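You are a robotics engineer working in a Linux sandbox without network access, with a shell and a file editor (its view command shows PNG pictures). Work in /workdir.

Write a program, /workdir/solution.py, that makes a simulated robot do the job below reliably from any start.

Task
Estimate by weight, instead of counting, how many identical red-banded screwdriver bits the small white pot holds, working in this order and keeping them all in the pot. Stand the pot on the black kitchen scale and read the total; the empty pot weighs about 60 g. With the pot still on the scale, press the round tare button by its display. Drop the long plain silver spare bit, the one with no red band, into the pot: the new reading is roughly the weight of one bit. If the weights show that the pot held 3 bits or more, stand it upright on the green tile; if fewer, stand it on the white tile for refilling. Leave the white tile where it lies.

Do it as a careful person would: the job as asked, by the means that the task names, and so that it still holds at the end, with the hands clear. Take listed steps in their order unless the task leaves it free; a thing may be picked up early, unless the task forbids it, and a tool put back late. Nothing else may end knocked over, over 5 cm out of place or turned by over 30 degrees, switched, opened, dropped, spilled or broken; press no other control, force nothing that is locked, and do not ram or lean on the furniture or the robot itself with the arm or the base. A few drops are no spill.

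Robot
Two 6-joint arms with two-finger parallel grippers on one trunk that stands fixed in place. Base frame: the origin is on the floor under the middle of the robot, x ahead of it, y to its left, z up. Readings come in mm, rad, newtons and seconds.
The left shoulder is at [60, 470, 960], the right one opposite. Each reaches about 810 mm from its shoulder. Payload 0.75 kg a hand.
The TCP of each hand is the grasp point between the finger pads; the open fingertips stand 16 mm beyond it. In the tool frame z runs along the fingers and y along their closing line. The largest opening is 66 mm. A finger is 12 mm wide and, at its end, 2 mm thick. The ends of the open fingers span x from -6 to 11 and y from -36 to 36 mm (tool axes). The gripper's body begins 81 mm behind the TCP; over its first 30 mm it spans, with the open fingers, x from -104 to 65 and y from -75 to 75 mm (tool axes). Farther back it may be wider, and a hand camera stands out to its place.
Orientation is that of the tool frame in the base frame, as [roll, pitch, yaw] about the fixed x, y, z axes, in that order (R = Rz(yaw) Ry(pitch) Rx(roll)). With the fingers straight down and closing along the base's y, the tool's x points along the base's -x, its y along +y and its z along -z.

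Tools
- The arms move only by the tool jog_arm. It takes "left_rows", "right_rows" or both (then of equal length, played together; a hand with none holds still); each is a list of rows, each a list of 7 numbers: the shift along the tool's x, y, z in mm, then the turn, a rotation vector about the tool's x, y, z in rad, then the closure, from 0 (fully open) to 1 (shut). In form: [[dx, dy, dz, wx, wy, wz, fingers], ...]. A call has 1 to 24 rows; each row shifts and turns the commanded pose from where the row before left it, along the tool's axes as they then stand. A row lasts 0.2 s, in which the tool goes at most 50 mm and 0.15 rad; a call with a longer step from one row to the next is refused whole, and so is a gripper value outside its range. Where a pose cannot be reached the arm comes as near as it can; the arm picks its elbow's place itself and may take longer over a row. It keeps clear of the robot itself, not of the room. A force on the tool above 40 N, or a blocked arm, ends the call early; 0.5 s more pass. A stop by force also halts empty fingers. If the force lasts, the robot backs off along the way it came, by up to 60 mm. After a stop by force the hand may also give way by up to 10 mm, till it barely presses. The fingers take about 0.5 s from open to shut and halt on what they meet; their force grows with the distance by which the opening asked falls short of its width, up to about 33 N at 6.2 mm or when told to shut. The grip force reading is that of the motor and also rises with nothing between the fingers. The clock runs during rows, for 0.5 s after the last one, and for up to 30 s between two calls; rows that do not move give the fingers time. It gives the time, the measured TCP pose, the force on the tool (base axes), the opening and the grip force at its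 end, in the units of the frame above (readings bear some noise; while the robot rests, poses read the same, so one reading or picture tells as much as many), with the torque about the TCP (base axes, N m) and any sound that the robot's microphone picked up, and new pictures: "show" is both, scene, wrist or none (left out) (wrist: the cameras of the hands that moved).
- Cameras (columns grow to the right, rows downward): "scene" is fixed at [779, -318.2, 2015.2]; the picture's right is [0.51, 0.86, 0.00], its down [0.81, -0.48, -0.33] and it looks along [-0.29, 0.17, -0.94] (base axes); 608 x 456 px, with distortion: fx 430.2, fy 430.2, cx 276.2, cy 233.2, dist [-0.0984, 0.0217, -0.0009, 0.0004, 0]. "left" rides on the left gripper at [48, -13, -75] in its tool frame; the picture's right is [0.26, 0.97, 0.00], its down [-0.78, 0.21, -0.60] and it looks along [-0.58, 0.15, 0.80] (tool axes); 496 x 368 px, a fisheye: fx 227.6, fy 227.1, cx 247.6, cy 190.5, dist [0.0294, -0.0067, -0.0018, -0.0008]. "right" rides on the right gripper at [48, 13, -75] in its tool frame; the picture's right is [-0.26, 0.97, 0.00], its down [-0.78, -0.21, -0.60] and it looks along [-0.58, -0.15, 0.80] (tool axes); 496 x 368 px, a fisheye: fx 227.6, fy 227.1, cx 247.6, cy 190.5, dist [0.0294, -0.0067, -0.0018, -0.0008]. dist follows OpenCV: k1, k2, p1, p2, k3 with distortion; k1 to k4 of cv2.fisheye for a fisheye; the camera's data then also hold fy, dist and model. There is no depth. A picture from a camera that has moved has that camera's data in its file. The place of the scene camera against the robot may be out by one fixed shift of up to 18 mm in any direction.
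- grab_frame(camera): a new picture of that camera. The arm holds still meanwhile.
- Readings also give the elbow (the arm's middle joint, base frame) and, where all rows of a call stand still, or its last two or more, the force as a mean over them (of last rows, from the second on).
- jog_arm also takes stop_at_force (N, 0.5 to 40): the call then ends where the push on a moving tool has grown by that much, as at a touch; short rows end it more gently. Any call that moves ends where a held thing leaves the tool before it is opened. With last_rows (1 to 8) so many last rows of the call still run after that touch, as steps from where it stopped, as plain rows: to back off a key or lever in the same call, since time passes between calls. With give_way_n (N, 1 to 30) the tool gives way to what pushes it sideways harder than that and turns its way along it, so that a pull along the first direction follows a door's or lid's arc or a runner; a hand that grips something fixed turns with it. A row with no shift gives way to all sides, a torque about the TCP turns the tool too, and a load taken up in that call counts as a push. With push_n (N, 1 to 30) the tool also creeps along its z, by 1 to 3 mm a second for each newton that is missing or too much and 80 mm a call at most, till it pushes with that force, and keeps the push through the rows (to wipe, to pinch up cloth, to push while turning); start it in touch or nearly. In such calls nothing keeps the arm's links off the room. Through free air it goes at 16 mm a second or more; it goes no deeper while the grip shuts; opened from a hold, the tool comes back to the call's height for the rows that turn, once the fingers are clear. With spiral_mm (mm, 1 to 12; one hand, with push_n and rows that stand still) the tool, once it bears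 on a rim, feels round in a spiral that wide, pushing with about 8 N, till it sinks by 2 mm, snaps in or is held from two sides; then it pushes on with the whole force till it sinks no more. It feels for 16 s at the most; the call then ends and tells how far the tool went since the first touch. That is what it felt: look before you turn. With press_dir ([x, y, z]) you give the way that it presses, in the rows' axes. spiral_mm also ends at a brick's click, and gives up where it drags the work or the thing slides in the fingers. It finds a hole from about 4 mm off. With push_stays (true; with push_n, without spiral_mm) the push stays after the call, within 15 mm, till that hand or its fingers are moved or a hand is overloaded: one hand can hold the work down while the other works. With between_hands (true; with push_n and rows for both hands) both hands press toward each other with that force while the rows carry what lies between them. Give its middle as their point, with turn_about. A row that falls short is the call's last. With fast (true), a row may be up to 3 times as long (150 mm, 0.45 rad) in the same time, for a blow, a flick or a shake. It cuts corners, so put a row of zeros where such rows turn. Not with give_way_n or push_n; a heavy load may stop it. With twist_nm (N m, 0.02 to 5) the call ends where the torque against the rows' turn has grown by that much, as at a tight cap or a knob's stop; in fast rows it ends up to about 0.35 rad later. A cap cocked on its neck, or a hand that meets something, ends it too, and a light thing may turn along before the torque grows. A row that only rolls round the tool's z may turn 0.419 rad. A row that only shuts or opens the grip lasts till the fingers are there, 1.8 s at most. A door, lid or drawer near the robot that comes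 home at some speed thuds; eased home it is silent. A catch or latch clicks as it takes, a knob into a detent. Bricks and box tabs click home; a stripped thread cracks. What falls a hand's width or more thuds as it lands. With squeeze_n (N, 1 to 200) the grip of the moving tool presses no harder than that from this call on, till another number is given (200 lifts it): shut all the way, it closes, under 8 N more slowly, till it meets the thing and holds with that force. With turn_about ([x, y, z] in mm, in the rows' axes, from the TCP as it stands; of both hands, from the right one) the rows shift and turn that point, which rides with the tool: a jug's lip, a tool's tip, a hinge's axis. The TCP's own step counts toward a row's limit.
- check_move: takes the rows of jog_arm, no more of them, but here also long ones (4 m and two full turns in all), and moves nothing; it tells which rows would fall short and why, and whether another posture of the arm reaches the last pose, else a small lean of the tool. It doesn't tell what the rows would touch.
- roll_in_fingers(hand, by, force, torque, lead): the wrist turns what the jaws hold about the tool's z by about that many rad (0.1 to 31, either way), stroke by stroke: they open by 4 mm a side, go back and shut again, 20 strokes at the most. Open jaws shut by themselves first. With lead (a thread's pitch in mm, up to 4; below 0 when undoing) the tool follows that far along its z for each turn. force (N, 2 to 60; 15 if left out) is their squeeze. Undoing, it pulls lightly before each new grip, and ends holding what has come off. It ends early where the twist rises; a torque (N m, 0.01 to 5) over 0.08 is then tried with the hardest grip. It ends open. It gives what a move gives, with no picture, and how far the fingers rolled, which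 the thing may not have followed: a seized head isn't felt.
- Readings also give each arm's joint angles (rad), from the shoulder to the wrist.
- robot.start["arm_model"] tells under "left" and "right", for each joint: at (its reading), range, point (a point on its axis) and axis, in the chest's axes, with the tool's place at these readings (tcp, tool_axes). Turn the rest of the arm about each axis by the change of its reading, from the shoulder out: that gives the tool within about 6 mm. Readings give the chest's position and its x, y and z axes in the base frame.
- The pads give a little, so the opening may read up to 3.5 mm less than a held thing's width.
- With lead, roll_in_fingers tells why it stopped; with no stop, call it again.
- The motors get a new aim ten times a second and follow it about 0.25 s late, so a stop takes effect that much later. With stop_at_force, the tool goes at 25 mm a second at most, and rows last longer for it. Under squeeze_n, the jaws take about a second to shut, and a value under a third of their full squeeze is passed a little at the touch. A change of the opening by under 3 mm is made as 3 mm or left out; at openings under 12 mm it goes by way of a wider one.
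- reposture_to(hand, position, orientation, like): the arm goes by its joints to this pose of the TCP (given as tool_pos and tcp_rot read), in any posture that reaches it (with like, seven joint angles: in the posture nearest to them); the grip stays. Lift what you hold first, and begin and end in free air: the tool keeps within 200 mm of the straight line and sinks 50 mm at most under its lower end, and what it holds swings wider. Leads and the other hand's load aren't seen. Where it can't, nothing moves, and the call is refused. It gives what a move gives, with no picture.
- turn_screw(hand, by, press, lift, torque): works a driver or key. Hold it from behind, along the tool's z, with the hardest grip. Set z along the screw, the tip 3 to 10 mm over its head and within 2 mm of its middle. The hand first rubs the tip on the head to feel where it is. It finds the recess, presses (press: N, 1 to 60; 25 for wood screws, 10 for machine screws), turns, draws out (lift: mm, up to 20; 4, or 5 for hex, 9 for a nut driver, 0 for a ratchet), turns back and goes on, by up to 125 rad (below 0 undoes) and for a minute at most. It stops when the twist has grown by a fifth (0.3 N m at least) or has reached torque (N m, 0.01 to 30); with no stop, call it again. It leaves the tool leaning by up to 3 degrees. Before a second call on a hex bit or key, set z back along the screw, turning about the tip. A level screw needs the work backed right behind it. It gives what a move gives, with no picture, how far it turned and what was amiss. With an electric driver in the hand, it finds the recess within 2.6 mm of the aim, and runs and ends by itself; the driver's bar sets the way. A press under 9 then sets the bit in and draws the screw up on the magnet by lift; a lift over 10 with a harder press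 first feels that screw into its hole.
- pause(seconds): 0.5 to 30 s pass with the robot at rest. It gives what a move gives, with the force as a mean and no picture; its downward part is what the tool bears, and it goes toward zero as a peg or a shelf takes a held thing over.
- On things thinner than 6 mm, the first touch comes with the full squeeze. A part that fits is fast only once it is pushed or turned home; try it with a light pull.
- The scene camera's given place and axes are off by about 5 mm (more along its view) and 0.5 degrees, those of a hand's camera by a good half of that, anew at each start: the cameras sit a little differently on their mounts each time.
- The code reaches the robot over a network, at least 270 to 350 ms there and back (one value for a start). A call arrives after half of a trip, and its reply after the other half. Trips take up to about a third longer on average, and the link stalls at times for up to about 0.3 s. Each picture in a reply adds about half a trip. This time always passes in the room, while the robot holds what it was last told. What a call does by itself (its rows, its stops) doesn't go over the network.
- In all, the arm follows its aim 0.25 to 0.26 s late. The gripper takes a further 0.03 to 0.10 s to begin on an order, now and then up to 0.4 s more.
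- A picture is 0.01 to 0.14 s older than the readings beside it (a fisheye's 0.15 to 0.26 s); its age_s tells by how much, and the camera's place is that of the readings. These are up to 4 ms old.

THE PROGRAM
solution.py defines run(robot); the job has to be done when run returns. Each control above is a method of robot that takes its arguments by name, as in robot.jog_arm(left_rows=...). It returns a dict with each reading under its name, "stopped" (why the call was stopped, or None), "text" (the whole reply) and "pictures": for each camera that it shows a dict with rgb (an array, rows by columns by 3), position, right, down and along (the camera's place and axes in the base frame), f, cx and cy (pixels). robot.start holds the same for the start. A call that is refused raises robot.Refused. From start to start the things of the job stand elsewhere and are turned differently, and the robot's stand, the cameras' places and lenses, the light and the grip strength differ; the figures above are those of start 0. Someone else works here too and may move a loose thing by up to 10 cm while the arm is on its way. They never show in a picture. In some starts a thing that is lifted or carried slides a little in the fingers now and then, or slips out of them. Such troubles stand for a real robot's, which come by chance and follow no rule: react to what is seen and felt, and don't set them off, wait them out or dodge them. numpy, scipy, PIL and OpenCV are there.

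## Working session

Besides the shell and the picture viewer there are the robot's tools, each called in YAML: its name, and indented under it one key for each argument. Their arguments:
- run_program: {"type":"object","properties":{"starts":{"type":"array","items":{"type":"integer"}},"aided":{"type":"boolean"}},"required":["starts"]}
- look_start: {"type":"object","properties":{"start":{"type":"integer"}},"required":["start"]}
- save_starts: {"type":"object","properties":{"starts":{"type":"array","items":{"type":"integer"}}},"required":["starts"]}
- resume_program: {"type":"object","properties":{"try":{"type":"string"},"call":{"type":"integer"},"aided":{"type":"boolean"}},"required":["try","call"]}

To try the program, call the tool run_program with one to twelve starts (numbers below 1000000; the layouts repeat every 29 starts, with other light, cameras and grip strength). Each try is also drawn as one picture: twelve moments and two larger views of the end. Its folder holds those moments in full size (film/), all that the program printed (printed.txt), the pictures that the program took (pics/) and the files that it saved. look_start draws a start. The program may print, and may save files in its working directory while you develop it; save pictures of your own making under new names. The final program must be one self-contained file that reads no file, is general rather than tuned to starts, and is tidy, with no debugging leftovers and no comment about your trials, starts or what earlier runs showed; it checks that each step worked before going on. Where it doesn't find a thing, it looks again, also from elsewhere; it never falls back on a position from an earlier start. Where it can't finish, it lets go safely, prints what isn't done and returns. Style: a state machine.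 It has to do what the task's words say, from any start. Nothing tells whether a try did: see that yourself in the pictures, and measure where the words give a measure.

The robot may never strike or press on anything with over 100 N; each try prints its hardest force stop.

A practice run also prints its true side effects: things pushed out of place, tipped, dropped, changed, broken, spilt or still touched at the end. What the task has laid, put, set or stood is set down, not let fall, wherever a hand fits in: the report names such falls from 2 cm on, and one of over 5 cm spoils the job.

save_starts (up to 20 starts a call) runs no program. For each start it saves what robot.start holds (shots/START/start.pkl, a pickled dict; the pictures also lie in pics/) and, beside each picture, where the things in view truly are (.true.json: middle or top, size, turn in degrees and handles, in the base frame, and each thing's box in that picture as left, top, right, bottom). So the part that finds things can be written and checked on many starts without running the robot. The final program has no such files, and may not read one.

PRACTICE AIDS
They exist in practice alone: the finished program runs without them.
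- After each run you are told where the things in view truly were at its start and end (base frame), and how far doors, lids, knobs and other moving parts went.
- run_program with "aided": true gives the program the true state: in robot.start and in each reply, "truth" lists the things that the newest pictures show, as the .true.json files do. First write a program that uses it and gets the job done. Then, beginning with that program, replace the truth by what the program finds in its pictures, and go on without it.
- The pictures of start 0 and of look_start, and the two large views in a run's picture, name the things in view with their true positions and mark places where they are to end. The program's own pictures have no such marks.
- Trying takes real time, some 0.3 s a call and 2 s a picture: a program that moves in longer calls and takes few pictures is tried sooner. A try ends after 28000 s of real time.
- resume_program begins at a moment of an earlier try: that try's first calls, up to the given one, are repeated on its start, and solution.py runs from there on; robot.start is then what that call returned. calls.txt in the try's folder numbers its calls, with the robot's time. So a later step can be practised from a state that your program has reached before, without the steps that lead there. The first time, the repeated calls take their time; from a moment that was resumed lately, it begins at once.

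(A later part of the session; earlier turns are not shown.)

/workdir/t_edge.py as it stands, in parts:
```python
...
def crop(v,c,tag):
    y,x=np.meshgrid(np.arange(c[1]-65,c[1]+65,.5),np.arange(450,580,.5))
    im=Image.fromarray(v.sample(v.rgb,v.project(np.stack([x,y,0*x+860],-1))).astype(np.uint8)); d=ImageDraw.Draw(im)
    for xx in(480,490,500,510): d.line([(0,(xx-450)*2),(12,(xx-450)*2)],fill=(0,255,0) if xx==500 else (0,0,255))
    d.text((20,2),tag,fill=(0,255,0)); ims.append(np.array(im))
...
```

```bash
cd /workdir && python3 - <<'EOF'
from PIL import Image, ImageDraw
import glob
ds=sorted(glob.glob('runs/066_*'))
M=Image.new('RGB',(4*480,3*400))
for k,d in enumerate(ds):
    f=sorted(glob.glob(d+'/film/11*'))[0]
    im=Image.open(f).convert('RGB'); x0=(im.width-533)//2
    im=im.crop((x0+60,30,x0+480,380)).resize((480,400),Image.BICUBIC); ImageDraw.Draw(im).text((3,3),d[9:],fill=(255,255,0))
    M.paste(im,((k%4)*480,(k//4)*400))
M.save('/tmp/m1.png')
EOF
grep -n -B3 -A3 reposture runs/066_start74167/calls.txt | tail -12; ls runs/066_start74167/film runs/066_start74167/pics | grep png | tr '\n' ' '; cmp solution.py /tmp/v3.py && echo same
```

```text
2:2 4.3 s reposture_to
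3-3 4.7 s grab_frame
4-4 15.1 s jog_arm
5-5 15.5 s grab_frame
--
123-123 234.2 s jog_arm
124-124 235.9 s jog_arm
125-125 237.2 s jog_arm
126:126 238.4 s reposture_to
127-127 239.8 s jog_arm
128-128 240.3 s grab_frame
129-129 245.2 s jog_arm
00_0s.png 01_21s.png 02_39s.png 03_53s.png 04_75s.png 05_93s.png 06_115s.png 07_139s.png 08_169s.png 09_193s.png 10_227s.png 11_266s.png 000_left.png 000_right.png 000_scene.png 003_scene.png 006_right.png 008_right.png 011_right.png 014_right.png 018_right.png 021_right.png 022_right.png 034_right.png 035_right.png 041_left.png 043_left.png 046_left.png 048_left.png 051_left.png 064_left.png 067_left.png 072_right.png 075_right.png 077_right.png 092_right.png 103_left.png 105_left.png 108_left.png 113_right.png 115_right.png 117_right.png 120_right.png 124_right.png 125_right.png 136_right.png 137_right.png 142_left.png 145_left.png 147_left.png 149_left.png 156_left.png 158_left.png 159_left.png 169_left.png 170_left.png same
```

View /tmp/m1.png

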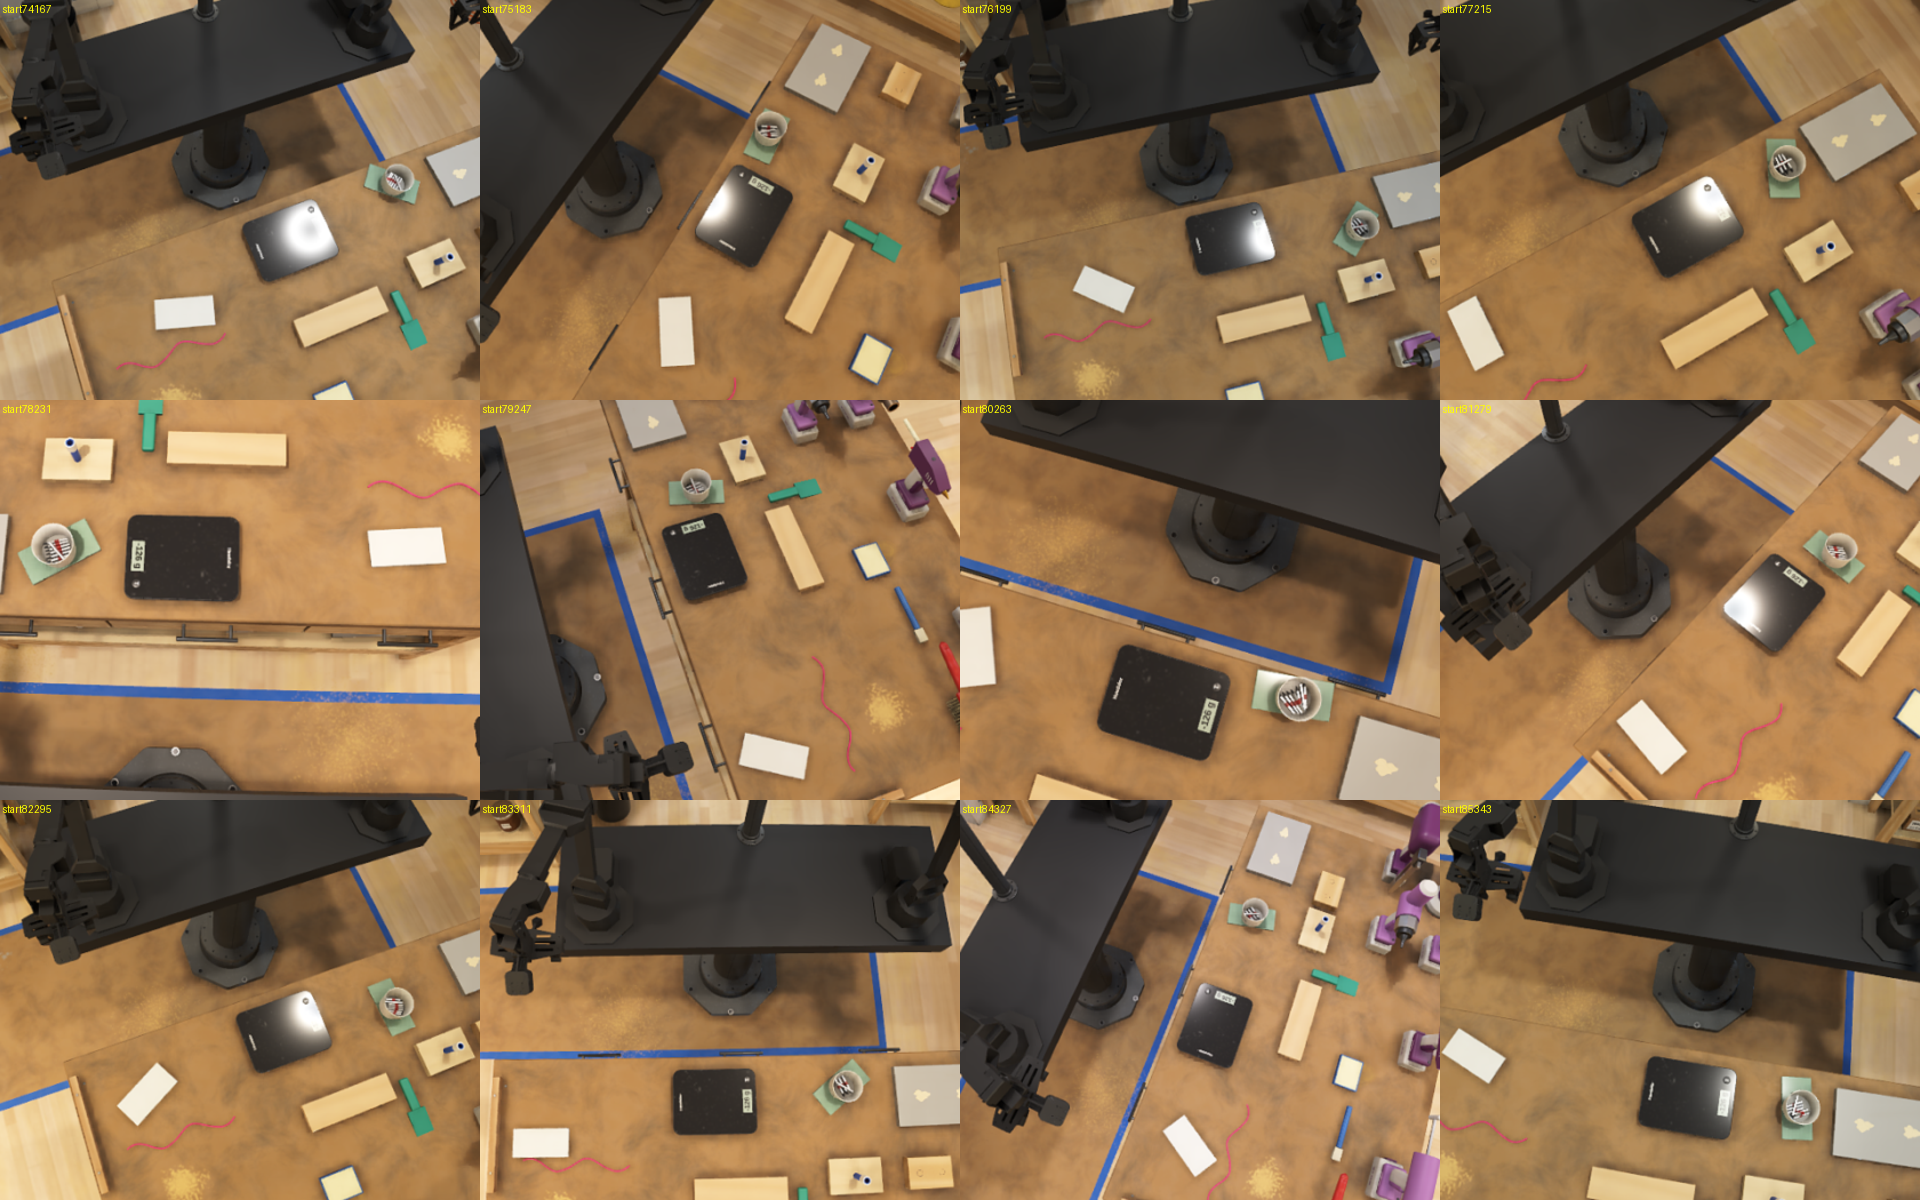

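View /workdir/runs/066_start74167/film.png

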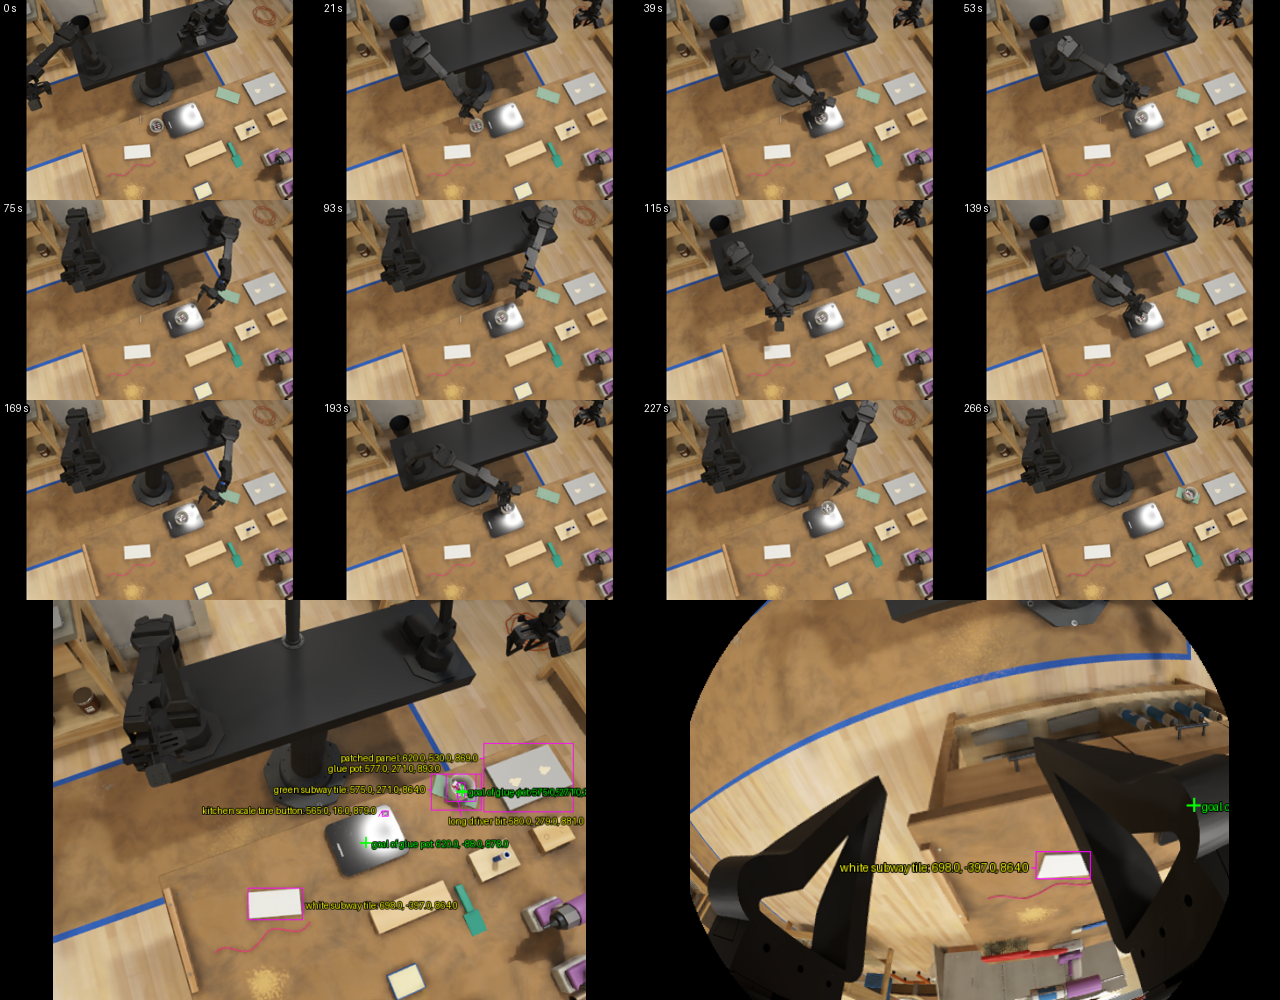

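```bash
cd /workdir && for d in runs/050_* runs/051_* runs/066_*; do cmp -s $d/solution.py solution.py || echo "differs $d"; grep -H "Setback\|Not done" $d/printed.txt | cut -c6-175; done; ls -d runs/050_* runs/051_* runs/066_* | wc -l; grep -l "^Done" runs/0{50,51,66}_*/printed.txt | wc -l
```

```text
050_start50799/printed.txt:Setback while trying to stand the pot on its tile: the right arm was stopped in row 4 (right hand): the held thing left the tool; the commanded
050_start51815/printed.txt:Setback while trying to stand the pot on the scale: the pot is sliding out of the fingers.
050_start52831/printed.txt:Setback while trying to drop the spare bit into the pot: the bit is not where it was expected.
050_start56895/printed.txt:Setback while trying to stand the pot on the scale: the pot is sliding out of the fingers.
051_start65023/printed.txt:Setback while trying to stand the pot on its tile: the right arm was stopped in row 4 (right hand): the held thing left the tool; the commanded
051_start72135/printed.txt:Setback while trying to stand the pot on its tile: the right arm was stopped in row 9 (right hand): the held thing left the tool; the commanded
066_start78231/printed.txt:Setback while trying to drop the spare bit into the pot: the right arm was stopped in row 10 (right hand): the held thing left the tool; the co
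066_start80263/printed.txt:Setback while trying to drop the spare bit into the pot: the bit is not where it was expected.
066_start85343/printed.txt:Setback while trying to stand the pot on the scale: the pot is sliding out of the fingers.
36
36
```

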